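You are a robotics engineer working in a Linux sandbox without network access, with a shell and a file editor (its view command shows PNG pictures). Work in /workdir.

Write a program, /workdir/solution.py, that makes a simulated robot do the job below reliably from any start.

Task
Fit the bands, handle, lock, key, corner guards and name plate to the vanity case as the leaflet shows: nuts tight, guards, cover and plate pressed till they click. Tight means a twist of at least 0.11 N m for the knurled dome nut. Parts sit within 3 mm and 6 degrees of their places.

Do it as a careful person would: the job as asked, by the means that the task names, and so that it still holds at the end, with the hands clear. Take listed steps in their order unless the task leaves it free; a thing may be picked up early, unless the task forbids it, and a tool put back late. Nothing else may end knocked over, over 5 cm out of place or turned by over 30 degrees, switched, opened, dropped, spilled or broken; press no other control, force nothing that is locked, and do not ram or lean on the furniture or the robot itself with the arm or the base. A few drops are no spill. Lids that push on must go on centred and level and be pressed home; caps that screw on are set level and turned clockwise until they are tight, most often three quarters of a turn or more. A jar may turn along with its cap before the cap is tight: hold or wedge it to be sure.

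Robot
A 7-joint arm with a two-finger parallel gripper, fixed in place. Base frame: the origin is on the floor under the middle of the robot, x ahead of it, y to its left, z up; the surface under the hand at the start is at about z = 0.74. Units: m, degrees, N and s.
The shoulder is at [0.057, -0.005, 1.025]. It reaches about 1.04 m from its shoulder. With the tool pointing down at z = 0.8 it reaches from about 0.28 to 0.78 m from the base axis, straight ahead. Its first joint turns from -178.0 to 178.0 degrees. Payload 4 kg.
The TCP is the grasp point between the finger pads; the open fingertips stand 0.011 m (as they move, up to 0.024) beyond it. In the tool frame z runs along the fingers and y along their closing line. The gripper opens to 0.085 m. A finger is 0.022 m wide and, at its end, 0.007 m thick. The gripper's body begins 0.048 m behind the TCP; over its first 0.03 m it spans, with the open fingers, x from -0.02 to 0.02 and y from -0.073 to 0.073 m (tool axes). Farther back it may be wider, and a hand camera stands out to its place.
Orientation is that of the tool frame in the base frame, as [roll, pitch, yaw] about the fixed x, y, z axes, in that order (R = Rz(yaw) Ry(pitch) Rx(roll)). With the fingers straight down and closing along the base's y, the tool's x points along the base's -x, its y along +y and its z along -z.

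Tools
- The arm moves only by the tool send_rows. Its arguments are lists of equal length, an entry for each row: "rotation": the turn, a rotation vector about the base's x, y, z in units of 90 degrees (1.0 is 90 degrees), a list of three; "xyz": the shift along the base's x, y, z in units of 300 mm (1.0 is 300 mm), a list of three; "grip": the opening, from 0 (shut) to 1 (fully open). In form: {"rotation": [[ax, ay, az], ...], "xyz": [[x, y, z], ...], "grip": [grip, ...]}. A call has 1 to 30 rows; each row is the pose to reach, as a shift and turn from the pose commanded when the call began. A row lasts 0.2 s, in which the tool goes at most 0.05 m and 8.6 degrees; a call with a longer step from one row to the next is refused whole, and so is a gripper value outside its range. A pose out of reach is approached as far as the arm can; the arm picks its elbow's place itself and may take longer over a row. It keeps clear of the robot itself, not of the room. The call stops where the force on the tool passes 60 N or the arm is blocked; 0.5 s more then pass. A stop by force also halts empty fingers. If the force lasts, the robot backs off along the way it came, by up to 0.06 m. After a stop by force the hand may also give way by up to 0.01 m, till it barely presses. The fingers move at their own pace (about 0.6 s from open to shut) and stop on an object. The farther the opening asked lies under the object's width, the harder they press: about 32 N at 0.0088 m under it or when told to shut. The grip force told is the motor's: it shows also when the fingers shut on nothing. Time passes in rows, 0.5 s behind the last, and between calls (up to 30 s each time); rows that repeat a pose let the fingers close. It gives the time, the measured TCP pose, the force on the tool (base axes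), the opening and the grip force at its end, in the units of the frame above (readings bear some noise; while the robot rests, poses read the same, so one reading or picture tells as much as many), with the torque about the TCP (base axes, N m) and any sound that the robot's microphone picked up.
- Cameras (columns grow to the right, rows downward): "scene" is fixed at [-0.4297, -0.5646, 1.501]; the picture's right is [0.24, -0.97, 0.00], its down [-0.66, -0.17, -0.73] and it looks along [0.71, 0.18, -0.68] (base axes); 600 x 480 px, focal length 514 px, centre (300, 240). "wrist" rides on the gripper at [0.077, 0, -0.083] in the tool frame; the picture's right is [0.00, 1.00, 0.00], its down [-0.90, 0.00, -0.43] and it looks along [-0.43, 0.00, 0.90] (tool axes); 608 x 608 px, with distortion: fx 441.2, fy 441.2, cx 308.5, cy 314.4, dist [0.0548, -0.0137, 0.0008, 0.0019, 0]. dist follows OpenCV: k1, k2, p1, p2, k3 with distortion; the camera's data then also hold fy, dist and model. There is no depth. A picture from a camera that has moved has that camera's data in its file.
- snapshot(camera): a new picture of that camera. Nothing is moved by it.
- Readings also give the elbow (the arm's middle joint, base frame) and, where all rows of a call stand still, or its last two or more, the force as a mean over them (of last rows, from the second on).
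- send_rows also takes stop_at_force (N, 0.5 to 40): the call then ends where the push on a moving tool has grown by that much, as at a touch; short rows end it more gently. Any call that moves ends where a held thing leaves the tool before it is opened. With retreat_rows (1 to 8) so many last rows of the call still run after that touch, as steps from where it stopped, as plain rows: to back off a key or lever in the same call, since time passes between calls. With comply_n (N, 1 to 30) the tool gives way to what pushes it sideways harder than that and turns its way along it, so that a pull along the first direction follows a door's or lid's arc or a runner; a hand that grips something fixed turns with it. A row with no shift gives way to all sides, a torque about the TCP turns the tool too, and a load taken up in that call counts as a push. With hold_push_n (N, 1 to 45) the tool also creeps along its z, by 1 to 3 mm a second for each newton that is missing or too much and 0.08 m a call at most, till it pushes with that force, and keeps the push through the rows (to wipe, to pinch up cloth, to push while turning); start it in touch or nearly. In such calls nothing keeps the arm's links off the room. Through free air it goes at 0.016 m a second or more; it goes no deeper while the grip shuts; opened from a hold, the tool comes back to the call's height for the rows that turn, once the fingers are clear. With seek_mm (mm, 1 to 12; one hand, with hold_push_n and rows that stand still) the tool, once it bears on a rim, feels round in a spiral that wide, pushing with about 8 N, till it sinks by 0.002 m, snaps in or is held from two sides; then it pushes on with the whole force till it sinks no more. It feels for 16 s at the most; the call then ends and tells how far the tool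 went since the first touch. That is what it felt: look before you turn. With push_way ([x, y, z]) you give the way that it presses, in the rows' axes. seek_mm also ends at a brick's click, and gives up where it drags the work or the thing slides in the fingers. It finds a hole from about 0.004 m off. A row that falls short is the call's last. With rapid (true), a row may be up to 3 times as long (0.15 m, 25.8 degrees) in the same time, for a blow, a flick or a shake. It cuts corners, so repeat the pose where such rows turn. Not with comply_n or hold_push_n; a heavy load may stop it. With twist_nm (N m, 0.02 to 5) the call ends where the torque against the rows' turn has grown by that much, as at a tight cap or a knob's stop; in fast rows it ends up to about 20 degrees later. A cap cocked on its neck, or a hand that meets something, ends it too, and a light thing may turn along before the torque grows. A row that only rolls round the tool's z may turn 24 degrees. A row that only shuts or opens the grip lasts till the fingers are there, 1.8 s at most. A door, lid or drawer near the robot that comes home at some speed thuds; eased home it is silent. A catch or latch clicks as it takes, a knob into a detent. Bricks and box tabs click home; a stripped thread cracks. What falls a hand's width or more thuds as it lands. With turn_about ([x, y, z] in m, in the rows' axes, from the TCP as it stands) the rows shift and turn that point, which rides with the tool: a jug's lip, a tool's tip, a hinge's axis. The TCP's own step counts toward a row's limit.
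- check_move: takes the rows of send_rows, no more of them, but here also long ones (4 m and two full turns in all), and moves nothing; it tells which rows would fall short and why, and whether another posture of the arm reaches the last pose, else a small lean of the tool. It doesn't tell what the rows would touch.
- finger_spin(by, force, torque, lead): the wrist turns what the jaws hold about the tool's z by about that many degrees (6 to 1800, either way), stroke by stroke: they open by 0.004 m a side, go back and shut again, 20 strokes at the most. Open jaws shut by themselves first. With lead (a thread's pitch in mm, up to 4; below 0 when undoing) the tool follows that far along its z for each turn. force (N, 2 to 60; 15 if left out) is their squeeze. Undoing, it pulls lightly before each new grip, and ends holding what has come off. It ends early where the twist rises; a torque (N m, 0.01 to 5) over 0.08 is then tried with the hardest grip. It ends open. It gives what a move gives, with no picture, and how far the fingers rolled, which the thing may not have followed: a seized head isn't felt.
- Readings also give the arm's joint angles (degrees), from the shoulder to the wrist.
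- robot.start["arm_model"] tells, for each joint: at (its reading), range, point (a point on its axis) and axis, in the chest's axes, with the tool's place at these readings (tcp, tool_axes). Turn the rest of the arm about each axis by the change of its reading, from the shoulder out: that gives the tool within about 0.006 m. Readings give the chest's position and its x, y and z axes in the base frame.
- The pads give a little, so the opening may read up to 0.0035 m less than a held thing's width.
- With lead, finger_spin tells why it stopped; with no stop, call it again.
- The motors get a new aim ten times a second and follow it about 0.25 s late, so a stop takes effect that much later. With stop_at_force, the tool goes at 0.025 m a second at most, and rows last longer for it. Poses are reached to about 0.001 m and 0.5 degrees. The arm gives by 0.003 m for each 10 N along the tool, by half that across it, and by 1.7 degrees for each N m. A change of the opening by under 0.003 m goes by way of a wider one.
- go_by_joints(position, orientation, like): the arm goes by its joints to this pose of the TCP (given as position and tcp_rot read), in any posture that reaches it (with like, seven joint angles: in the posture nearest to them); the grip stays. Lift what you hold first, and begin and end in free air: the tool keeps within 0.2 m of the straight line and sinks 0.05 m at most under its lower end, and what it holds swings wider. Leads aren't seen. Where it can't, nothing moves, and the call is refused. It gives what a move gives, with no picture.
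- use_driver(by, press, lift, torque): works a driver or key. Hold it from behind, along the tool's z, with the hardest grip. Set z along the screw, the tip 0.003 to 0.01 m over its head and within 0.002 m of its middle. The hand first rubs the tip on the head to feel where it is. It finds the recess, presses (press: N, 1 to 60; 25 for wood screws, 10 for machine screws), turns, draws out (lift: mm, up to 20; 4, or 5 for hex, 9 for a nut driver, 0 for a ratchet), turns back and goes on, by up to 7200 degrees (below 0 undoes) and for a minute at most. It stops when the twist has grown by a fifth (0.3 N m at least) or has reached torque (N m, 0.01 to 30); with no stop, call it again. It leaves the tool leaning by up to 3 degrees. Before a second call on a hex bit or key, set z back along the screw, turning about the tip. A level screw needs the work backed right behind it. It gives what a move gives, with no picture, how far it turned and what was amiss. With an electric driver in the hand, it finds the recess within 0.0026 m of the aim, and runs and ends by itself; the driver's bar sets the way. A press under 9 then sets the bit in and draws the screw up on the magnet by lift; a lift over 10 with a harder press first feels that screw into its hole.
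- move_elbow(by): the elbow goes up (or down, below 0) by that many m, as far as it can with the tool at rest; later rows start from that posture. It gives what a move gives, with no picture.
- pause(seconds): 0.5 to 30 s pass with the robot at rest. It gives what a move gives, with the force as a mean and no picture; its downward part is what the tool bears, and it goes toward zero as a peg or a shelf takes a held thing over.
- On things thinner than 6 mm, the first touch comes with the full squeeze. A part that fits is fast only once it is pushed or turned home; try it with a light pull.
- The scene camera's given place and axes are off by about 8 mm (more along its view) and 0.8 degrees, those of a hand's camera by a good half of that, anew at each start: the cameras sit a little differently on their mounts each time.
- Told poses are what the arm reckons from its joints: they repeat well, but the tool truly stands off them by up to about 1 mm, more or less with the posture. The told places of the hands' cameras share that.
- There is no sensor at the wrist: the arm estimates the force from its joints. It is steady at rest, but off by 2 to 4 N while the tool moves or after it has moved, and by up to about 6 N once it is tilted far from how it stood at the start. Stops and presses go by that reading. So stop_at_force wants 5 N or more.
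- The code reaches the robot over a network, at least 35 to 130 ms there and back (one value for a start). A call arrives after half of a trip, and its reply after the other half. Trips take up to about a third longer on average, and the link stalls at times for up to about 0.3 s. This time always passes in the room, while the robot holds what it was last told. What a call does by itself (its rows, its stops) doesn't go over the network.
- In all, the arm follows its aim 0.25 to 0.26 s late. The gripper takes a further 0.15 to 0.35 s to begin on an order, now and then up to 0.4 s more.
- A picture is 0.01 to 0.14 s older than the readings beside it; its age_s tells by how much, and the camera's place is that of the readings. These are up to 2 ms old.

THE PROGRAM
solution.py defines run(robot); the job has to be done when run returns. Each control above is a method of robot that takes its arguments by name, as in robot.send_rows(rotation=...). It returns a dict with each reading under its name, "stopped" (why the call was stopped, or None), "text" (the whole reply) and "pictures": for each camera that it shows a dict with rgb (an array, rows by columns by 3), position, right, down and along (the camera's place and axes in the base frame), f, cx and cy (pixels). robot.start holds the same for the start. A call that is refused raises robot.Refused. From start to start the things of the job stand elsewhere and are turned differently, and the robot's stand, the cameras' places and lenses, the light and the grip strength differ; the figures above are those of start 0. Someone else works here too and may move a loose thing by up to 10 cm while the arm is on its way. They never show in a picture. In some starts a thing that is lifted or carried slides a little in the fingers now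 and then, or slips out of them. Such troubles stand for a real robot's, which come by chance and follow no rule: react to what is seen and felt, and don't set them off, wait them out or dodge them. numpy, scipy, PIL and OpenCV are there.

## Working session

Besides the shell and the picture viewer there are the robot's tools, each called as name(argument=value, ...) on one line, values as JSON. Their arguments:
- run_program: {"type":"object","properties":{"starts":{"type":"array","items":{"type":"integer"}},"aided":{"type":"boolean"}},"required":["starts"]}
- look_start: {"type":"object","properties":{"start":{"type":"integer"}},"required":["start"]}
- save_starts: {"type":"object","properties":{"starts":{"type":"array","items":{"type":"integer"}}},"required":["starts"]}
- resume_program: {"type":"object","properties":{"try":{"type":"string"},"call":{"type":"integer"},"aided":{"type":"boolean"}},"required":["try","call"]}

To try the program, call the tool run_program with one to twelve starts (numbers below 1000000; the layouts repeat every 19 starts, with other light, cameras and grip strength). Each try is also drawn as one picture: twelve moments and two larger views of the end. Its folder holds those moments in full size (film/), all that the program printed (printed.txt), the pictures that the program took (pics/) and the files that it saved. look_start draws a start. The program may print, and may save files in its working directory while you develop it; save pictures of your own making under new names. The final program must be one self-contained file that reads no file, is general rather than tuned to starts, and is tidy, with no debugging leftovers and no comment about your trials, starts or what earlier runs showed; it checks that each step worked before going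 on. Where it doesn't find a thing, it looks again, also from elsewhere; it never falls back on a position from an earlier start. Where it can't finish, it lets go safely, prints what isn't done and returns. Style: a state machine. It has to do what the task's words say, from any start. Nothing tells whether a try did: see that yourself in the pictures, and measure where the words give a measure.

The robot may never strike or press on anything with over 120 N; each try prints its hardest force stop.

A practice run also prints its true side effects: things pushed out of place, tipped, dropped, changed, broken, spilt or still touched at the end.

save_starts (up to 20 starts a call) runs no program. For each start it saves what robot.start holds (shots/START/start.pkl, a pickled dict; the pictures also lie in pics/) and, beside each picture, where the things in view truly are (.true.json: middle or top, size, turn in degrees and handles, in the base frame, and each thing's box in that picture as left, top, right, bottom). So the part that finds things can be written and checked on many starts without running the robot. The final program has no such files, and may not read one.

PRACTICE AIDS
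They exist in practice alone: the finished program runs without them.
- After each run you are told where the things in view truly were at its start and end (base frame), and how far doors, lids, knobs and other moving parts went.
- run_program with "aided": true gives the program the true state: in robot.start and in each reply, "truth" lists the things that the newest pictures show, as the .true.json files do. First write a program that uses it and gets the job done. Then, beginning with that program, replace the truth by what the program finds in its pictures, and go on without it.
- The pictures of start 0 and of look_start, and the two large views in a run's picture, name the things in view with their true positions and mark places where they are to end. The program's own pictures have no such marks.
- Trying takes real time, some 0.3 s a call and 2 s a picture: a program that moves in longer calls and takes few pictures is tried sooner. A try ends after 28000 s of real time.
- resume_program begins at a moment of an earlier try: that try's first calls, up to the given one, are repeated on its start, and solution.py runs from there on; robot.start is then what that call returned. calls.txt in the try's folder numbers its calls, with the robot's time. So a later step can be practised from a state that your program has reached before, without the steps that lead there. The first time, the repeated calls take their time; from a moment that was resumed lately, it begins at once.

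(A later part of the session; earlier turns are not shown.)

```bash
cd /workdir && wc -l src/*.py && cat src/a_geom.py src/b_shape.py
```

```text
    89 src/a_geom.py
   102 src/b_shape.py
   147 src/c_parts.py
   303 src/d_view.py
   312 src/e_arm.py
   175 src/f_plan.py
   321 src/g_find.py
   575 src/h_job.py
  2024 total
import contextlib
import copy
import heapq
import itertools
from dataclasses import dataclass, field
from enum import Enum, auto

import cv2
import numpy as np
from scipy.optimize import least_squares
from scipy.spatial import ConvexHull, cKDTree
from scipy.spatial.transform import Rotation

MM = 1e-3
UP = np.array([0.0, 0.0, 1.0])


# ---------------------------------------------------------------- poses (4 x 4 matrices)

def unit(v):
    v = np.asarray(v, float)
    return v / np.maximum(np.linalg.norm(v, axis=-1, keepdims=True), 1e-12)


def pose(rotation=None, position=(0, 0, 0)):
    T = np.eye(4)
    if rotation is not None:
        T[:3, :3] = rotation
    T[:3, 3] = position
    return T


def shift(x=0.0, y=0.0, z=0.0):
    return pose(None, (x, y, z))


def turn(axis, degrees):
    i, j = {"x": (1, 2), "y": (2, 0), "z": (0, 1)}[axis]
    c, s = np.cos(np.radians(degrees)), np.sin(np.radians(degrees))
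    T = np.eye(4)
    T[i, i], T[i, j], T[j, i], T[j, j] = c, -s, s, c
    return T


def inv(T):
    return pose(T[:3, :3].T, -T[:3, :3].T @ T[:3, 3])


def apply(T, points):
    return np.asarray(points, float) @ T[:3, :3].T + T[:3, 3]


def moved(T, by):
    return pose(T[:3, :3], T[:3, 3] + by)


def nudge(step):
    """The pose of a small step: three shifts (m) and a rotation vector (rad)."""
    return pose(Rotation.from_rotvec(step[3:]).as_matrix(), step[:3])


def rotvec(T):
    return Rotation.from_matrix(T[:3, :3]).as_rotvec()


def gap(A, B):
    """Distance (m) and angle (degrees) between two poses."""
    cos = (np.sum(A[:3, :3] * B[:3, :3]) - 1) / 2
    return np.linalg.norm(A[:3, 3] - B[:3, 3]), np.degrees(np.arccos(np.clip(cos, -1, 1)))


def between(A, B, share):
    partial = Rotation.from_rotvec(share * rotvec(B @ inv(A))).as_matrix()
    return pose(partial @ A[:3, :3], A[:3, 3] + share * (B[:3, 3] - A[:3, 3]))


def heading(v):
    return np.degrees(np.arctan2(v[1], v[0]))


def lean(v):
    """Angle of a unit vector from the vertical."""
    return np.degrees(np.arccos(np.clip(v[2], -1, 1)))


def wrap(degrees, period=360.0):
    return (degrees + period / 2) % period - period / 2


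# ---------------------------------------------------------------- shapes (given in mm)

def box(x0, x1, y0, y1, z0, z1):
    return np.array(list(itertools.product((x0, x1), (y0, y1), (z0, z1))), float)


def slab(length, width, z0, z1, x=0.0, y=0.0):
    return box(x - length / 2, x + length / 2, y - width / 2, y + width / 2, z0, z1)


def ring(radius, z, x=0.0, y=0.0, sides=24):
    a = np.arange(sides) * 2 * np.pi / sides
    return np.c_[x + radius * np.cos(a), y + radius * np.sin(a), np.full(sides, z)]


def frame(length, width, z, x=0.0, y=0.0):
    return np.array([[x + a * length / 2, y + b * width / 2, z]
                     for a, b in ((1, 1), (-1, 1), (-1, -1), (1, -1))])


def lathe(profile, x=0.0, y=0.0, sides=24):
    return np.vstack([ring(radius, z, x, y, sides) for radius, z in profile])


def planes_of(corners):
    """The faces of a convex solid as rows (normal, offset); inside is below zero."""
    planes = ConvexHull(corners).equations
    return planes[np.unique(planes.round(6) + 0.0, axis=0, return_index=True)[1]]


def depth_outside(planes, points):
    return (points @ planes[:, :3].T + planes[:, 3]).max(axis=-1)


def shadowed(planes, points, eye, slack=0.15 * MM):
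    """Which of the points a convex solid hides from the eye."""
    start = planes[:, :3] @ points.T + planes[:, 3:] + slack
    rate = planes[:, :3] @ (eye - points).T + 1e-15
    cross = -start / rate
    enter = np.where(rate < 0, cross, 0).max(axis=0)
    leave = np.where(rate > 0, cross, 1).min(axis=0)
    return np.maximum(enter, 0) < np.minimum(leave, 1)


class Shape:
    """A thing as convex solids, with outlines drawn on its upward faces, sampled along its edges.

    marks are outlines at which the colour changes, seams are bright lines; both are closed loops.
    Solids in mute hide what is behind them but show no edges of their own.
    """

    def __init__(self, solids, marks=(), seams=(), mute=(), spacing=1.5, creases=0.5):
        self.solids = [np.asarray(s, float) * MM for s in (*solids, *mute)]
        self.planes = [planes_of(s) for s in self.solids]
        self.corners = np.vstack(self.solids)
        self.middle = (self.corners.min(axis=0) + self.corners.max(axis=0)) / 2
        self.radius = np.linalg.norm(self.corners - self.middle, axis=1).max()
        self.spacing = spacing * MM
        rows = [self._solid_edges(i, creases) for i in range(len(solids))]
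        for loops, bright in ((marks, 0), (seams, 1)):
            for loop in loops:
                for a, b in zip(loop * MM, np.roll(loop, -1, axis=0) * MM):
                    rows.append(self._sample(a, b, UP, UP, 1.0, bright))
        table = np.vstack(rows)
        self.point, self.along, self.left, self.right = (table[:, i:i + 3] for i in (0, 3, 6, 9))
        self.crease, self.bright = table[:, 12], table[:, 13] > 0

    def _sample(self, a, b, left, right, crease, bright):
        n = max(1, round(np.linalg.norm(b - a) / self.spacing))
        points = a + np.outer((np.arange(n) + 0.5) / n, b - a)
        return np.c_[points, np.tile([*(b - a) / n, *left, *right, crease, bright], (n, 1))]

    def _solid_edges(self, index, creases):
        corners = self.solids[index]
        hull = ConvexHull(corners)
        rows = []
        for face, neighbours in enumerate(hull.neighbors):
            for k, other in enumerate(neighbours):
                left, right = hull.equations[face, :3], hull.equations[other, :3]
                if other > face and left @ right < 0.9999:
                    a, b = corners[np.delete(hull.simplices[face], k)]
                    rows.append(self._sample(a, b, left, right, creases * (left @ right < 0.5), 0))
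        table = np.vstack(rows)
        free = np.ones(len(table), bool)
        points, left, right = table[:, :3], table[:, 6:9], table[:, 9:12]
        for planes in self.planes[:index] + self.planes[index + 1:]:
            for way in (left, right):
                free &= depth_outside(planes, points + 0.1 * MM * way) > 0.06 * MM
        return table[free]

    def edges_from(self, eye):
        """The samples seen from the eye (in the shape's frame), and how sharp each should be."""
        sight = eye - self.point
        a = np.einsum("ij,ij->i", sight, self.left) > 0
        b = np.einsum("ij,ij->i", sight, self.right) > 0
        weight = np.where(a != b, 1.0, (a & b) * self.crease)
        seen = np.flatnonzero(weight)
        for planes in self.planes:
            seen = seen[~shadowed(planes, self.point[seen], eye)]
        return seen, weight[seen]
```

```bash
cd /workdir && cat src/c_parts.py
```

```text
# ---------------------------------------------------------------- the kit (sizes in mm)

@dataclass
class Pinch:
    """A way to have a part between the pads."""
    centre: tuple           # the point midway between the pads
    spin: float             # the closing line, as a turn of the part's y about its z
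    width: float
    depth: float            # how far past the centre the fingertips should reach
    floor: float = None     # a level of the part that the fingertips have to stay above
    cost: float = 0.0
    under: float = 0.0      # how far the fingertips may reach below the part's foot
    flat: bool = True       # whether the pads lie on flat faces, which square the part up

    @property
    def axes(self):
        return shift(*np.multiply(self.centre, MM)) @ turn("z", self.spin) @ turn("x", 180)


@dataclass(eq=False)
class Kind:
    name: str
    shape: Shape
    material: str
    symmetry: float         # the turn about z after which the part is the same; 0 if it is round
    pinches: list
    rests: list             # how it can lie: the lean of its z, and the heading in it of the side that is up
    entry: float            # how far over its seat it first meets the case
    fastening: str = None

    def lying(self, tilt, side):
        """The pose in which it leans so, with its middle over the origin and its foot at z = 0."""
        T = turn("y", -tilt) @ turn("z", -side) @ shift(*-self.shape.middle)
        return moved(T, -UP * apply(T, self.shape.corners)[:, 2].min())

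    def twins(self, T):
        """All poses in which the part stands as it does at T."""
        return [T @ turn("z", a) for a in np.arange(0, 360, self.symmetry or 15)]

    def misfit(self, A, B):
        """Distance and angle between two poses of the part, its symmetry allowed for."""
        distance = np.linalg.norm(apply(A, self.shape.middle) - apply(B, self.shape.middle))
        if not self.symmetry:
            return distance, lean(A[:3, :3].T @ B[:3, 2])
        return distance, min(gap(A, twin)[1] for twin in self.twins(B))


def guard_shape():
    wall = np.array([[x, y, z] for x in (0, 3)
                     for y, z in ((3, 0), (-27.5, 0), (-27.5, -10), (-17.8, -17.8), (3, -17.8))])
    top = np.array([[x, y, z] for z in (0, 3)
                    for x, y in ((3, 3), (-27.5, 3), (-27.5, -18.5), (-18.5, -27.5), (3, -27.5))])
    knob = lathe([(9.47, 3), (9.47, 11.25), (6.5, 14.7), (3.9, 15.5), (0.5, 16)], -13.75, -13.75)
    return Shape([top, wall, wall[:, [1, 0, 2]], knob], spacing=1)


def handle_shape():
    angle = np.radians([4, 17, 31, 45, 60, 75, 90, 105, 120, 135, 149, 163, 176])
    radius = np.array([50.35, 49.8, 48.8, 47.4, 44.65, 41.65, 40.25])
    path = np.r_[radius, radius[-2::-1]][:, None] * np.c_[np.cos(angle), np.sin(angle)] + (0, 0.3)
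    section = ring(6.9, 0, sides=16)
    hoops = [np.c_[x + section[:, 0] * dz, section[:, 1], z - section[:, 0] * dx]
             for (x, z), (dx, dz) in zip(path, unit(np.gradient(path, axis=0)))]
    tabs = [box(s * 44.1, s * 89.6, -8.9, 8.9, 0, 3.4) for s in (1, -1)]
    lips = [box(s * 84.3, s * 89.6, -8.9, 8.9, 3.4, 7.2) for s in (1, -1)]
    return Shape(tabs + lips + [np.vstack(pair) for pair in zip(hoops, hoops[1:])], creases=0.3)


def key_shape():
    head = np.array([[s * x, y, z] for s in (1, -1) for y in (-1.1, 1.1)
                     for x, z in ((4.1, 15.7), (10.7, 23.3), (10.7, 32.4), (7.1, 36))])
    return Shape([head, slab(8.2, 2.2, 0, 15.7)], spacing=1, creases=1)


def stud_holes(z):
    return [ring(3.27, z, 0, y) for y in (-28, 28)]


GUARD = Kind("corner guard", guard_shape(), "brass", 360,
             [Pinch((-13.75, -13.75, 8), a, 19, 4, 3, flat=False) for a in range(0, 180, 15)]
             + [Pinch((-12.25, -12.25, -3), 45, 43.5, 8, cost=2, flat=False)]
             + [Pinch((-12.25, -4, -1), 90, 31, 8, cost=2), Pinch((-4, -12.25, -1), 0, 31, 8, cost=2)],
             [(42.2, 45), (131, 180), (131, 270), (116, 45), (146, 225), (90, 0), (90, 90), (90, 180), (90, 270)], 18, "press")
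BAND = Kind("band", Shape([slab(27.5, 169.3, 0, 4)], stud_holes(4),
                          [np.array([[x, -80, 4], [x, 80, 4]]) for x in (-11.25, 11.25)]), "leather", 180,
            [Pinch((0, y, 2), 90, 28, 4, cost=abs(y) / 15, under=3) for y in (0, -15, 15)], [(0, 0)], 23)
SADDLE = Kind("saddle", Shape([box(-10.85, 10.85, s * 9.85, s * 38.75, 0, 7.75) for s in (1, -1)]
                              + [slab(21.7, 19.7, 0, 3.3)], stud_holes(7.75), spacing=1), "steel", 180,
              [Pinch((0, 0, 2), 90, 22, 4, under=3), Pinch((0, 0, 4), 0, 78, 4, cost=3)], [(0, 0), (180, 0), (90, 0)], 19)
HANDLE = Kind("handle", handle_shape(), "leather", 180,
              [Pinch((0, 0, 40.5), 0, 14, 9, flat=False)], [(0, 0), (93, 90)], 5)
BRIDGE = Kind("bridge", Shape([slab(19.8, 77.6, 0, 3.5), np.vstack([slab(14, 19.4, 3.5, 10.5), slab(11, 16.4, 3.5, 12)])],
                              stud_holes(3.5), spacing=1), "brass", 180,
              [Pinch((0, 0, 8.5), 0, 19.5, 3.5, 4), Pinch((0, 0, 8.5), 90, 14, 3.5, 4),
               Pinch((0, 0, 2), 90, 20, 2, cost=1), Pinch((0, 0, 2), 0, 78, 4, cost=4)], [(0, 0), (180, 0), (113, 0)], 11)
NUT_WIDTH, NUT_HEIGHT, NUT_TRAVEL, THREAD_PITCH = 18.0, 15.6, 4.7, 0.8
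NUT = Kind("nut", Shape([lathe([(8.93, 0), (8.93, 9), (6.6, 12.65), (3.8, 14.7), (0.5, 15.6)])], spacing=1), "brass", 0,
           [Pinch((0, 0, 5.5), a, NUT_WIDTH, 3.5) for a in range(0, 180, 15)], [(0, 0), (90, 0)], 8, "screw")
BARREL = Kind("lock barrel", Shape([slab(29.2, 17.2, 0, 9.1), slab(18.3, 12.3, 9.1, 20.7)], [frame(9.5, 3.6, 20.7)],
                                   spacing=1, creases=1), "dark", 180,
              [Pinch((0, 0, 16), 0, 12.5, 5, 9.5), Pinch((0, 0, 16), 90, 18.5, 5, 9.5, cost=0.3),
               Pinch((0, 0, 5), 90, 30, 5, cost=2), Pinch((0, 0, 5), 0, 18, 5, cost=2)], [(0, 0), (96, 90), (115, 0), (180, 0)], 10)
PLATE = Kind("name plate", Shape([slab(49.4, 23.2, 0, 6.45)], [frame(42.2, 16.3, 7.2)], spacing=1), "brass", 180,
             [Pinch((0, 0, 4), 0, 24, 3), Pinch((0, 0, 4), 90, 50, 3, cost=0.5)], [(0, 0), (180, 90), (90, 90)], 3, "press")
COVER = Kind("lock cover", Shape([slab(42.3, 30.4, 0, 13.4)], [frame(20.7, 14.85, 13.4)], spacing=1), "brass", 180,
             [Pinch((0, 0, 8), 0, 31, 5), Pinch((0, 0, 8), 90, 43, 5, cost=0.3)], [(0, 0), (180, 90), (90, 90), (90, 0)], 21, "press")
KEY = Kind("key", key_shape(), "steel", 180,
           [Pinch((0, 0, 29), 0, 2.2, 7), Pinch((0, 0, 28), 90, 21.5, 5, cost=2)], [(0, 0), (90, 90)], 12)

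CASE_SIZE = np.array([300, 170, 85])
STUDS = [(x, y) for x in (-70, 70) for y in (-28, 28)]
LOCK_Y, PLATE_Y = -56, 54
CASE = Shape([lathe([(2.5, 0), (2.5, 19.8), (1.7, 22.5)], x, y, 12) for x, y in STUDS],
             [ring(4, 0.2, x, y) for x in (-135.9, 135.9) for y in (-70.95, 70.95)]
             + [frame(44.4, 18.4, 2.8, 0, PLATE_Y), frame(36.3, 24.3, 9.45, 0, LOCK_Y), frame(30.9, 18.9, 9.45, 0, LOCK_Y)],
             [frame(286, 156, 0)], [slab(36.3, 24.3, 0, 9.45, 0, LOCK_Y)], spacing=2)
CASE_BODY = Shape([slab(*CASE_SIZE[:2], -CASE_SIZE[2], 0), *(solid / MM for solid in CASE.solids)], spacing=3)
CASE_TRIM = CASE.solids + [MM * solid for solid in (
    slab(45, 19, 0, 3, 0, PLATE_Y), *(slab(30, 6, -85, 0, x, y) for x in (-70, 70) for y in (-86, 86)))]

BOARD = slab(248.3, 308.4, 0, 9)
RAIL_TRAY = Shape([BOARD] + [slab(229, width, 9, 18, 0, y) for y, width in ((-104.8, 7.7), (-20, 7.7), (57.9, 5.8), (93.8, 5.8))],
                  spacing=3)
KEY_STAND = (74.65, -9.8)
BLOCK_TRAY = Shape([BOARD, slab(139, 13.6, 9, 18, -40, 57.1)]
                   + [slab(25.6, 25.6, 9, 31, x, -111.6) for x in (-88, -30, 28, 86)]
                   + [slab(29.5, 6.15, 9, 21, KEY_STAND[0], KEY_STAND[1] + y) for y in (-4.8, 4.8)], spacing=3)
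LEAFLET_LEAN = turn("y", 30)
LEAFLET = Shape([apply(LEAFLET_LEAN, box(0, 3, -211, 211, 0, 298))], spacing=4)
LEAFLET_STAND = Shape([np.vstack([box(0, 152, -211, 211, 0, 0), box(148, 152, -211, 211, 260, 260)])], spacing=5)
HOLDERS = {HANDLE: SADDLE, KEY: BARREL}     # parts that go into other parts, which have some play


def seat(x, y, z, spin=0):
    return shift(x * MM, y * MM, z * MM) @ turn("z", spin)


LEAFLET_STEPS = (
    [(GUARD, seat(x, y, -1, spin)) for x, y, spin in ((150, 85, 0), (-150, 85, 90), (-150, -85, 180), (150, -85, 270))]
    + [(BAND, seat(x, 0, 0)) for x in (-70, 70)]
    + [(SADDLE, seat(x, 0, 4)) for x in (-70, 70)]
    + [(HANDLE, seat(0, 0, 7.4))]
    + [(BRIDGE, seat(x, 0, 12)) for x in (-70, 70)]
    + [(NUT, seat(x, y, 16)) for x, y in STUDS]
    + [(BARREL, seat(0, LOCK_Y, 0)), (PLATE, seat(0, PLATE_Y, 0)), (COVER, seat(0, LOCK_Y, 0)), (KEY, seat(0, LOCK_Y, 9))])
```

```bash
cd /workdir && cat src/e_arm.py
```

```text
# ---------------------------------------------------------------- the arm and what it may run into

SHOULDER = np.array([0.06, 0.0, 1.025])
UPPER_ARM, FOREARM, HAND_LENGTH = 0.4208, 0.3143, 0.3095
WRIST_REACH = (0.262, 0.718)
JOINT_LIMITS = np.array([170, 115, 170, 143, 150, 113, 163])
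CAMERA_MOUNT = shift(0.077, 0, -0.083) @ turn("y", -25.47) @ turn("z", 90)
WIDE_OPEN = 85.0
PAD_HALF_WIDTH, PAD_THICKNESS = 11.0, 6.7
GIVE = 0.3 * MM     # how far the arm yields to each newton along the tool
ROBOT_STAND = Shape([lathe([(65, -290), (65, 60)], sides=12), slab(200, 200, -330, -285)], spacing=10)


def joints_for(T):
    """Joint angles with the elbow up for a pose of the tool, or None if it is out of easy reach."""
    wrist = T[:3, 3] - HAND_LENGTH * T[:3, 2] - SHOULDER
    d = np.linalg.norm(wrist)
    if not WRIST_REACH[0] < d < WRIST_REACH[1] or np.hypot(*wrist[:2]) < 0.17:
        return None
    q1 = heading(wrist)
    q2 = lean(wrist / d) - np.degrees(np.arccos((UPPER_ARM ** 2 - FOREARM ** 2 + d * d) / (2 * d * UPPER_ARM)))
    q4 = np.degrees(np.arccos((d * d - UPPER_ARM ** 2 - FOREARM ** 2) / (2 * UPPER_ARM * FOREARM)))
    forearm = turn("z", q1) @ turn("y", q2 + q4)
    hand = forearm[:3, :3].T @ T[:3, 2]
    q5, q6 = -heading(hand), lean(hand)
    flange = forearm @ turn("z", -q5) @ turn("y", q6)
    q = np.array([q1, q2, 0.0, q4, q5, q6, wrap(180 - heading(flange[:3, :3].T @ T[:3, 0]))])
    return q if q6 > 15 and np.all(np.abs(q) < JOINT_LIMITS) else None


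def tool_at(q):
    return (shift(*SHOULDER) @ turn("z", q[0]) @ turn("y", q[1]) @ shift(z=UPPER_ARM)
            @ turn("z", -q[2]) @ turn("y", q[3]) @ shift(z=FOREARM)
            @ turn("z", -q[4]) @ turn("y", q[5]) @ shift(z=HAND_LENGTH) @ turn("z", 180 - q[6]))


def raised(T, z):
    """The pose lifted to at least z, and drawn in or out as far as the arm needs for that."""
    T = moved(T, UP * max(z - T[2, 3], 0))
    wrist = T[:3, 3] - HAND_LENGTH * T[:3, 2] - SHOULDER
    out = unit(wrist * (1, 1, 0))
    for step in sorted(np.arange(-0.2, 0.12, 0.01), key=abs):
        if joints_for(moved(T, step * out)) is not None:
            return moved(T, step * out)
    return None


def fingertip(opening):
    """How far the fingertips stand beyond the TCP (mm)."""
    return np.sqrt(57.15 ** 2 - (opening / 2 - 5.5) ** 2) - 32.95


def finger_boxes(opening):
    """Pad, finger and links of either side in the tool's frame, as rows of x0, x1, y0, y1, z0, z1 (mm)."""
    tip, pad = fingertip(opening), opening / 2
    side = np.array([[-PAD_HALF_WIDTH, PAD_HALF_WIDTH, pad, pad + PAD_THICKNESS, tip - 38, tip],
                     [-7.5, 7.5, pad + 6, pad + 13, tip - 45, tip - 5],
                     [-14.5, 14.5, pad, pad + 20, -60, tip - 33],
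                     [-19.5, 19.5, pad, pad + 34, -60, tip - 44]])
    return np.vstack([side, side[:, [0, 1, 3, 2, 4, 5]] * (1, 1, -1, -1, 1, 1)])


HAND_BOXES = np.array([[-23, 23, -76, 76, -105, -45],       # the gripper's body
                       [-42, 42, -45, 45, -150, -76],       # its housing
                       [-50, 50, -50, 50, -365, -135],      # the wrist
                       [55, 106, -20, 20, -125, -72],       # the camera
                       [0, 82, -50, 50, -190, -118]])       # its bracket


@dataclass(eq=False)
class Thing:
    shape: Shape
    pose: np.ndarray

    @property
    def middle(self):
        return apply(self.pose, self.shape.middle)

    @property
    def planes(self):
        back = inv(self.pose)
        return [planes @ back for planes in self.shape.planes]


class Room:
    """The table and the things on it, as obstacles to the hand."""

    def __init__(self, table, things):
        self.table, self.things = table, things
        points = np.vstack([apply(thing.pose, thing.shape.point) for thing in things])
        self.points = points[np.unique(np.round(points / (2.5 * MM)), axis=0, return_index=True)[1]]
        self.blocks = np.array([planes for thing in things for planes in thing.planes if len(planes) == 6])

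    def clearance(self, T, opening, load=None):
        """The least gap (mm) between the hand at T, with the corners of a load, and the obstacles."""
        boxes = np.vstack([finger_boxes(opening), HAND_BOXES]) * MM
        if load is not None:
            boxes = np.vstack([boxes, np.c_[load.min(axis=0), load.max(axis=0)].ravel()])
        corners = apply(T, boxes[:, list(itertools.product((0, 1), (2, 3), (4, 5)))].reshape(-1, 3))
        least = min(corners[:, 2].min() - self.table, 0.05,
                    (self.blocks[..., :3] @ corners.T + self.blocks[..., 3:]).max(axis=1).min())
        low, high = boxes[:, ::2], boxes[:, 1::2]
        points = apply(inv(T), self.points)
        points = points[np.all((points > low.min(axis=0) - least) & (points < high.max(axis=0) + least), axis=1)]
        if least > 0 and len(points):
            least = min(least, np.maximum(low[:, None] - points, points - high[:, None]).max(axis=2).min())
        return least / MM

    def passable(self, path, opening, load, margin):
        """Whether a row of poses keeps the margin (mm), or near its ends not much less than they do."""
        ends = [(T, self.clearance(T, opening, load)) for T in (path[0], path[-1])]
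        return all(self.clearance(T, opening, load)
                   >= min(margin, *(room - 0.3 * abs(room) + 4 * margin * gap(T, end)[0] for end, room in ends))
                   for T in path[1:-1])


def screens(things, eye, middle, radius):
    """The solids of the things that may hide from the eye what lies within the radius of the middle."""
    sight = middle - eye
    found = []
    for thing in things:
        share = np.clip((thing.middle - eye) @ sight / (sight @ sight), 0, 1)
        if np.linalg.norm(eye + share * sight - thing.middle) < thing.shape.radius + radius:
            found += thing.planes
    return found


class Setback(Exception):
    """A step has not worked out."""


def straight(A, B, step=0.02, degrees=5.0):
    distance, angle = gap(A, B)
    n = int(np.ceil(max(distance / step, angle / degrees, 1)))
    return [between(A, B, k / n) for k in range(n + 1)]


def swing(q0, q1):
    n = int(np.abs(q1 - q0).max() / 2.5) + 1
    return [tool_at(q0 + (q1 - q0) * k / n) for k in range(n + 1)]


class Arm:
    def __init__(self, robot):
        self.robot = robot
        self.reading = robot.start
        self.aim, self.aim_age = self.pose, 3       # the commanded pose, and how many readings that rests on
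        self.asked = WIDE_OPEN
        self.camera_error = np.eye(4)
        self.load = None                            # the corners of what is held, in the tool's frame
        self.clicks = 0

    @property
    def pose(self):
        return pose(Rotation.from_euler("xyz", self.reading["tcp_rot"], degrees=True).as_matrix(),
                    self.reading["position"])

    @property
    def joints(self):
        return np.array(self.reading["joint angles"], float)

    @property
    def opening(self):
        return float(np.clip(self.reading["gripper_width"] / MM, 0, WIDE_OPEN))

    @property
    def stopped(self):
        return self.reading["stopped"] or ""

    def holds(self, width):
        """Whether the fingers have stopped on something about that wide (mm)."""
        return self.opening > self.asked + 0.4 * (width - self.asked) and abs(self.opening - width) < 5

    def note(self, reading, aim=None, tied=False):
        """Take a reply in. Where the robot has set its own aim, that is worked out from the readings.

        A hand that is tied to something fixed stands off its aim, so its readings tell nothing of that.
        """
        self.reading = reading
        self.clicks += any(sound in str(reading.get("heard", "")) for sound in ("click", "snap"))
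        if aim is not None and not self.stopped and tied:
            self.aim = aim
        elif aim is None or self.stopped or gap(aim, self.pose)[0] > 2 * MM or gap(aim, self.pose)[1] > 1.5:
            self.aim, self.aim_age = self.pose, 0
        else:
            self.aim_age += 1
            self.aim = between(aim, self.pose, 1 / self.aim_age)
        if "left the tool" in self.stopped:
            raise Setback("the part has slipped out of the fingers")
        return not self.stopped

    def follow(self, path, openings=None, tied=False, **options):
        """Go through the poses; tell if nothing has stopped that."""
        openings = openings or [self.asked] * len(path)
        for first in range(0, len(path), 30):
            rows, grips = path[first:first + 30], openings[first:first + 30]
            reading = self.robot.send_rows(
                rotation=[(rotvec(T @ inv(self.aim)) / (np.pi / 2)).tolist() for T in rows],
                xyz=[((T[:3, 3] - self.aim[:3, 3]) / 0.3).tolist() for T in rows],
                grip=[grip / WIDE_OPEN for grip in grips], **options)
            self.asked = grips[-1]
            if not self.note(reading, None if "hold_push_n" in options else rows[-1], tied):
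                return False
        return True

    def line(self, T, step=0.03):
        if not self.follow(straight(self.aim, T, step, 7.0)[1:]):
            raise Setback(self.stopped)

    def feel(self, T, force, step=0.002):
        """Creep toward a pose; tell if the hand has touched something on the way."""
        return not self.follow(straight(self.aim, T, step)[1:], stop_at_force=force)

    def push(self, force, roll=0, **options):
        """Press downward, rolling by so many degrees meanwhile; give the pose that the tool got to."""
        angles = [0] * 4 + list(np.linspace(0, roll, int(np.ceil(roll / 8)) + 1)[1:])
        self.follow([self.aim @ turn("z", a) for a in angles], hold_push_n=force, push_way=[0, 0, -1], **options)
        reached = self.pose
        if not self.stopped:
            self.aim = moved(reached, -GIVE * max(self.reading["wrist_force"][2], 0) * UP)
            self.follow([reached], tied=True)
        return reached

    def grip(self, *openings):
        self.follow([self.aim] * len(openings), [float(np.clip(w, 0, WIDE_OPEN)) for w in openings], tied=True)

    def rest(self):
        self.note(self.robot.pause(seconds=0.5), self.aim, tied=True)

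    def ratchet(self, strokes, degrees, opening):
        """Shut the fingers, roll clockwise, open them and roll back, so many times."""
        angles = np.linspace(0, degrees, 4)
        path = [self.aim @ turn("z", a) for a in (*angles, *angles[::-1])]
        if not self.follow(path * strokes, ([0.0] * 4 + [opening] * 4) * strokes, tied=True):
            raise Setback(self.stopped)

    def jump(self, T):
        """Swing the joints to a pose."""
        q = joints_for(T)
        try:
            self.aim_age = 10
            self.note(self.robot.go_by_joints(
                position=T[:3, 3].tolist(), like=q.tolist(),
                orientation=Rotation.from_matrix(T[:3, :3]).as_euler("xyz", degrees=True).tolist()), T)
        except self.robot.Refused:
            self.follow(swing(self.joints, q)[1:])
        if self.stopped:
            raise Setback(self.stopped)

    def _short_way(self, A, B, room, margin=10):
        """Whether the joints can follow the straight way between two poses, and nothing is in it."""
        path = straight(A, B)
        joints = [joints_for(T) for T in path[1:]]
        if any(q is None for q in joints) or np.abs(np.diff(joints, axis=0)).max(initial=0) > 25:
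            return False
        return room.passable(path, self.opening, self.load, margin)

    def _way_up(self, T, z, room):
        """Poses that lead from T up into free air."""
        for margin, back in itertools.product((10, 1), (0, 0.05, 0.1)):
            way = [T, T @ shift(z=-back), raised(T @ shift(z=-back), z)]
            if way[-1] is not None and all(self._short_way(A, B, room, margin)
                                           for A, B in zip(way, way[1:]) if gap(A, B)[0] > MM):
                return way if room.clearance(way[-1], self.opening, self.load) > 40 else None
        return None

    def _route(self, goal, room):
        """The way up from here, the poses to swing through, and the way down to the goal."""
        for height in (0.17, 0.23, 0.30, 0.38):
            up, down = (self._way_up(T, room.table + height, room) for T in (self.aim, goal))
            if up is None or down is None:
                continue
            drawn_in = [tool_at(np.array([q[0], 14, 0, 76, 0, 90, q[6]])) for q in map(joints_for, (up[-1], down[-1]))]
            for stops in ([], drawn_in[:1], drawn_in[1:], drawn_in):
                route = [up[-1], *stops, down[-1]]
                if all(room.passable(swing(joints_for(A), joints_for(B)), self.opening, self.load, 40)
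                       for A, B in zip(route, route[1:])):
                    return up, route[1:], down[::-1]
        raise Setback("there is no free way for the hand")

    def _through(self, poses):
        path = [T for A, B in zip([self.aim, *poses], poses) if gap(A, B)[0] > 0.2 * MM or gap(A, B)[1] > 0.1
                for T in straight(A, B, 0.03, 7.0)[1:]]
        if not self.follow(path):
            raise Setback(self.stopped)

    def travel(self, goal, room):
        """Bring the tool to a pose through free air."""
        q = joints_for(goal)
        if q is None:
            raise Setback("the place is out of reach")
        down = [goal]
        if np.abs(q - self.joints).max() > 70 or not self._short_way(self.aim, goal, room):
            up, stops, down = self._route(goal, room)
            self._through(up)
            for T in stops:
                self.jump(T)
        self._through(down)
        distance, angle = gap(self.pose, goal)
        if distance > 5 * MM or angle > 3:
            raise Setback("the arm has fallen short of its aim")

    def look(self):
        """A new picture of the hand's camera, with the fingers left out."""
        view = View(self.robot.snapshot(camera="wrist")["pictures"]["wrist"])
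        view.tool = pose((view.camera @ inv(CAMERA_MOUNT))[:3, :3], self.reading["position"])
        view.camera = view.tool @ CAMERA_MOUNT @ self.camera_error
        view.fingers = [apply(view.tool, box(*b) * MM) for b in finger_boxes(self.opening)]
        view.blank(view.fingers)
        return view
```

```bash
cd /workdir && cat src/f_plan.py
```

```text
# ---------------------------------------------------------------- choosing grasps and viewpoints

@dataclass
class Grasp:
    pinch: Pinch
    tool: np.ndarray        # the tool's pose in the part's frame
    opening: float          # of the fingers as they come (mm)
    goal: np.ndarray        # where the part is to go
    cost: float


LET_GO = 5.0
TIP_MARGIN = 0.7
STROKE = 60.0       # how far the fingers can roll on a nut beside the bridge's block


def pad_place(pinch, axes, floors):
    """Where on the pads the pinch's centre is best had, if the fingertips are to stay above the floors.

    Gives how far the centre then is inside the pads' rim, off their middle and behind their tips (mm).
    """
    across = np.arange(-10.5, 10.6, 0.5)
    depth = np.full(len(across), float(pinch.depth))
    for normal, height in floors:
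        nx, ny, nz = normal @ axes[:3, :3]
        room = (height - TIP_MARGIN - PAD_HALF_WIDTH * abs(nx) - across * nx
                - (pinch.width / 2 + LET_GO / 2 + PAD_THICKNESS) * abs(ny))
        depth = np.minimum(depth, room / max(-nz, 1e-3))
    bite = np.minimum(depth, PAD_HALF_WIDTH - np.abs(across))
    best = np.argmax(bite - 0.05 * np.abs(across))
    return bite[best], across[best], depth[best]


def strain(T, q):
    """How awkward a pose is for the arm."""
    return (lean(-T[:3, 2]) / 40) ** 2 + max(abs(q[6]) - 120, 0) / 60 + max(32 - q[3], q[3] - 120, 0) / 20 + max(30 - q[5], 0) / 20


def best_grasp(kind, at, goals, room, failed=(), steepest=90):
    """The best grasp with which a part can be taken where it is and set down at one of the goals.

    goals holds pairs of a pose and a cost; grasps like those that have failed count as worse.
    """
    def floor(T, pinch):
        return T[2, :3], ((pinch.centre - kind.shape.corners / MM) @ T[2, :3]).max() + pinch.under

    queue, ticket = [], itertools.count()
    for pinch, pitch, flip in itertools.product(kind.pinches, np.arange(-180, 180, 6), (0, 180)):
        axes = pinch.axes @ turn("y", pitch) @ turn("z", flip)
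        if lean(-at[:3, :3] @ axes[:3, 2]) > 72 or (q := joints_for(at @ axes @ shift(z=-0.02))) is None:
            continue
        own = [] if pinch.floor is None else [(UP, pinch.centre[2] - pinch.floor)]
        floors = own + [floor(at, pinch)]
        cost = (pinch.cost + strain(at @ axes, q) + min(abs(pitch), 180 - abs(pitch)) / 20
                + sum(max(1.5 - gap(axes, other)[1] / 20, 0) for other in failed))
        for goal, goal_cost in goals:
            tilt = lean(-goal[:3, :3] @ axes[:3, 2])
            if tilt <= min(steepest, 72):
                queue.append((cost + goal_cost + (tilt / 40) ** 2, next(ticket), pinch, axes, floors, goal))
    heapq.heapify(queue)

    def free_way(T, opening):
        gaps = [room.clearance(T, opening)]
        for back in (0.012, 0.03):
            gaps.append(room.clearance(T @ shift(z=-back), opening) if min(gaps) > 0.3 else 0)
        return min(gaps[1:]) if min(gaps) > 0.3 else 0

    best, ways_in = None, {}
    while queue and (best is None or queue[0][0] < best.cost):
        cost, _, pinch, axes, floors, goal = heapq.heappop(queue)
        bite, across, deepest = pad_place(pinch, axes, floors + [floor(goal, pinch)])
        for depth in deepest - np.arange(0, bite - 0.2, 1.0):
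            tool = axes @ shift(-across * MM, 0, (depth - fingertip(pinch.width)) * MM)
            take, give = at @ tool, moved(goal @ tool, pinch.under * MM * UP)
            key = tool.round(4).tobytes()
            if key not in ways_in:
                ways_in[key] = (0, 0)
                if all(joints_for(T) is not None for T in (take, take @ shift(z=-0.035), moved(take, 0.03 * UP))):
                    openings = np.minimum(pinch.width + np.array([6, 12]), WIDE_OPEN)
                    ways_in[key] = max((min(free_way(take, w), (w - pinch.width) / 2), w) for w in openings)
            room_in, opening = ways_in[key]
            if not room_in:
                continue
            q = joints_for(give)
            if q is None or joints_for(moved(give, 0.07 * UP)) is None:
                break
            room_out = min(free_way(give, min(pinch.width + LET_GO, WIDE_OPEN)), 6)
            if room_out:
                cost += (1 - min(bite, depth) / pinch.depth + 3 / room_in + 3 / room_out - 1
                         + strain(give, q) - (lean(-give[:3, 2]) / 40) ** 2)
                if best is None or cost < best.cost:
                    best = Grasp(pinch, tool, opening, goal, cost)
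                break
    return best


def best_goal(held, opening, goals, room, hover):
    """The best of the goals for a part that is in the hand already, if it may be let go so high (mm) over it."""
    options = []
    for goal, cost in goals:
        give = moved(goal @ inv(held), hover * MM * UP)
        if (q := joints_for(give)) is not None and joints_for(moved(give, 0.06 * UP)) is not None:
            options.append((cost + strain(give, q), goal, give))
    for _, goal, give in sorted(options, key=lambda option: option[0]):
        if all(room.clearance(give @ shift(z=-back), opening) > 0 for back in (0, 0.015, 0.03)):
            return goal
    return None


def stroke_start(place, room):
    """The tool's pose at which the strokes on a seated nut begin: the fingers shut across the bridge."""
    options = []
    for facing in (90, -90):
        start = place @ seat(0, 0, fingertip(NUT_WIDTH) + 2.5, facing + STROKE / 2) @ turn("x", 180)
        poses = [start @ turn("z", a) for a in (0, STROKE / 2, STROKE)]
        if all(joints_for(T) is not None for T in (*poses, moved(start, 0.07 * UP))):
            free = min(room.clearance(moved(T, 0.04 * UP), NUT_WIDTH) for T in poses)
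            options.append((max(strain(T, joints_for(T)) for T in poses) + 10 / max(free, 0.1), facing, start))
    if not options:
        raise Setback("the stud is out of reach")
    return min(options)[2]


def interim_goals(kind, at, spots):
    """Poses, with costs, in which a part may be set down to be taken anew: upright, or else less overturned."""
    up = at[2, :3]
    attitudes = [(kind.lying(*kind.rests[0])[2, :3], 0.0)]
    if lean(up) > 75:
        toward = unit(up * (1, 1, 0)) if lean(up) < 165 else np.array([0.0, 1.0, 0.0])
        attitudes += [(unit(UP + np.tan(np.radians(a)) * toward), 1 + a / 12) for a in (0, 12, 24)]
        attitudes += [(twin[2, :3], 6.0) for tilt, side in kind.rests[1:] if tilt < lean(up) - 20
                      for twin in kind.twins(kind.lying(tilt, side))[:2]]
    goals = []
    for (way, cost), (place, spot_cost), spin in itertools.product(attitudes, spots, range(0, 360, 30)):
        outward = heading(place - SHOULDER)
        T = shift(*place) @ turn("z", outward + spin) @ kind.lying(lean(way), heading(way))
        goals.append((T, cost + spot_cost + 3 * max(T[:3, 2] @ turn("z", outward)[:3, 0], 0)))
    return goals


def aimed(target, eye, facing):
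    """The tool's pose at which its camera sees the target from the eye, the picture's top heading so."""
    along = unit(target - eye)
    right = unit(np.cross(along, turn("z", facing)[:3, 0]))
    return pose(np.c_[right, np.cross(along, right), along], eye) @ turn("x", -9) @ inv(CAMERA_MOUNT)


def viewpoint(points, distance, room, joints, earlier=()):
    """A free pose from which the points show well, and from another side than from the earlier eyes."""
    target = (points.min(axis=0) + points.max(axis=0)) / 2
    radius = np.linalg.norm(points - target, axis=1).max()
    outward = heading(target - SHOULDER)
    thinness = np.linalg.inv(np.cov(points.T) + np.eye(3) * MM ** 2)
    thinness /= np.linalg.eigvalsh(thinness).max()
    options = []
    for tilt, farther in itertools.product((0, 17, 32, 45), (0, 0.04, 0.09)):
        for bearing in range(0, 360, 45 if tilt else 360):
            way = (turn("z", outward + bearing) @ turn("y", tilt))[:3, 2]
            eye = target + (distance + farther) * way
            hidden = np.zeros(len(points), bool)
            for planes in screens(room.things, eye, target, radius):
                hidden |= shadowed(planes, points, eye, -2 * MM * (depth_outside(planes, points).min() > 3 * MM))
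            alike = sum(max(28 - np.degrees(np.arccos(min(way @ unit(e - target), 1))), 0) for e in earlier)
            edge_on = 1 - np.sqrt(way @ thinness @ way)
            cost = 8 * hidden.mean() + alike / 6 + 3 * edge_on + farther / 0.05 + 0.3 * (tilt > 40)
            for facing in range(-135, 136, 45):
                T = aimed(target, eye, outward + facing)
                if (q := joints_for(T)) is not None:
                    options.append((cost + np.abs(q - joints).max() / 100 + 0.3 * strain(T, q), T))
    for _, T in sorted(options, key=lambda option: option[0]):
        if room.clearance(T, WIDE_OPEN) > 25:
            return T
    raise Setback("there is no free place to look from")
```

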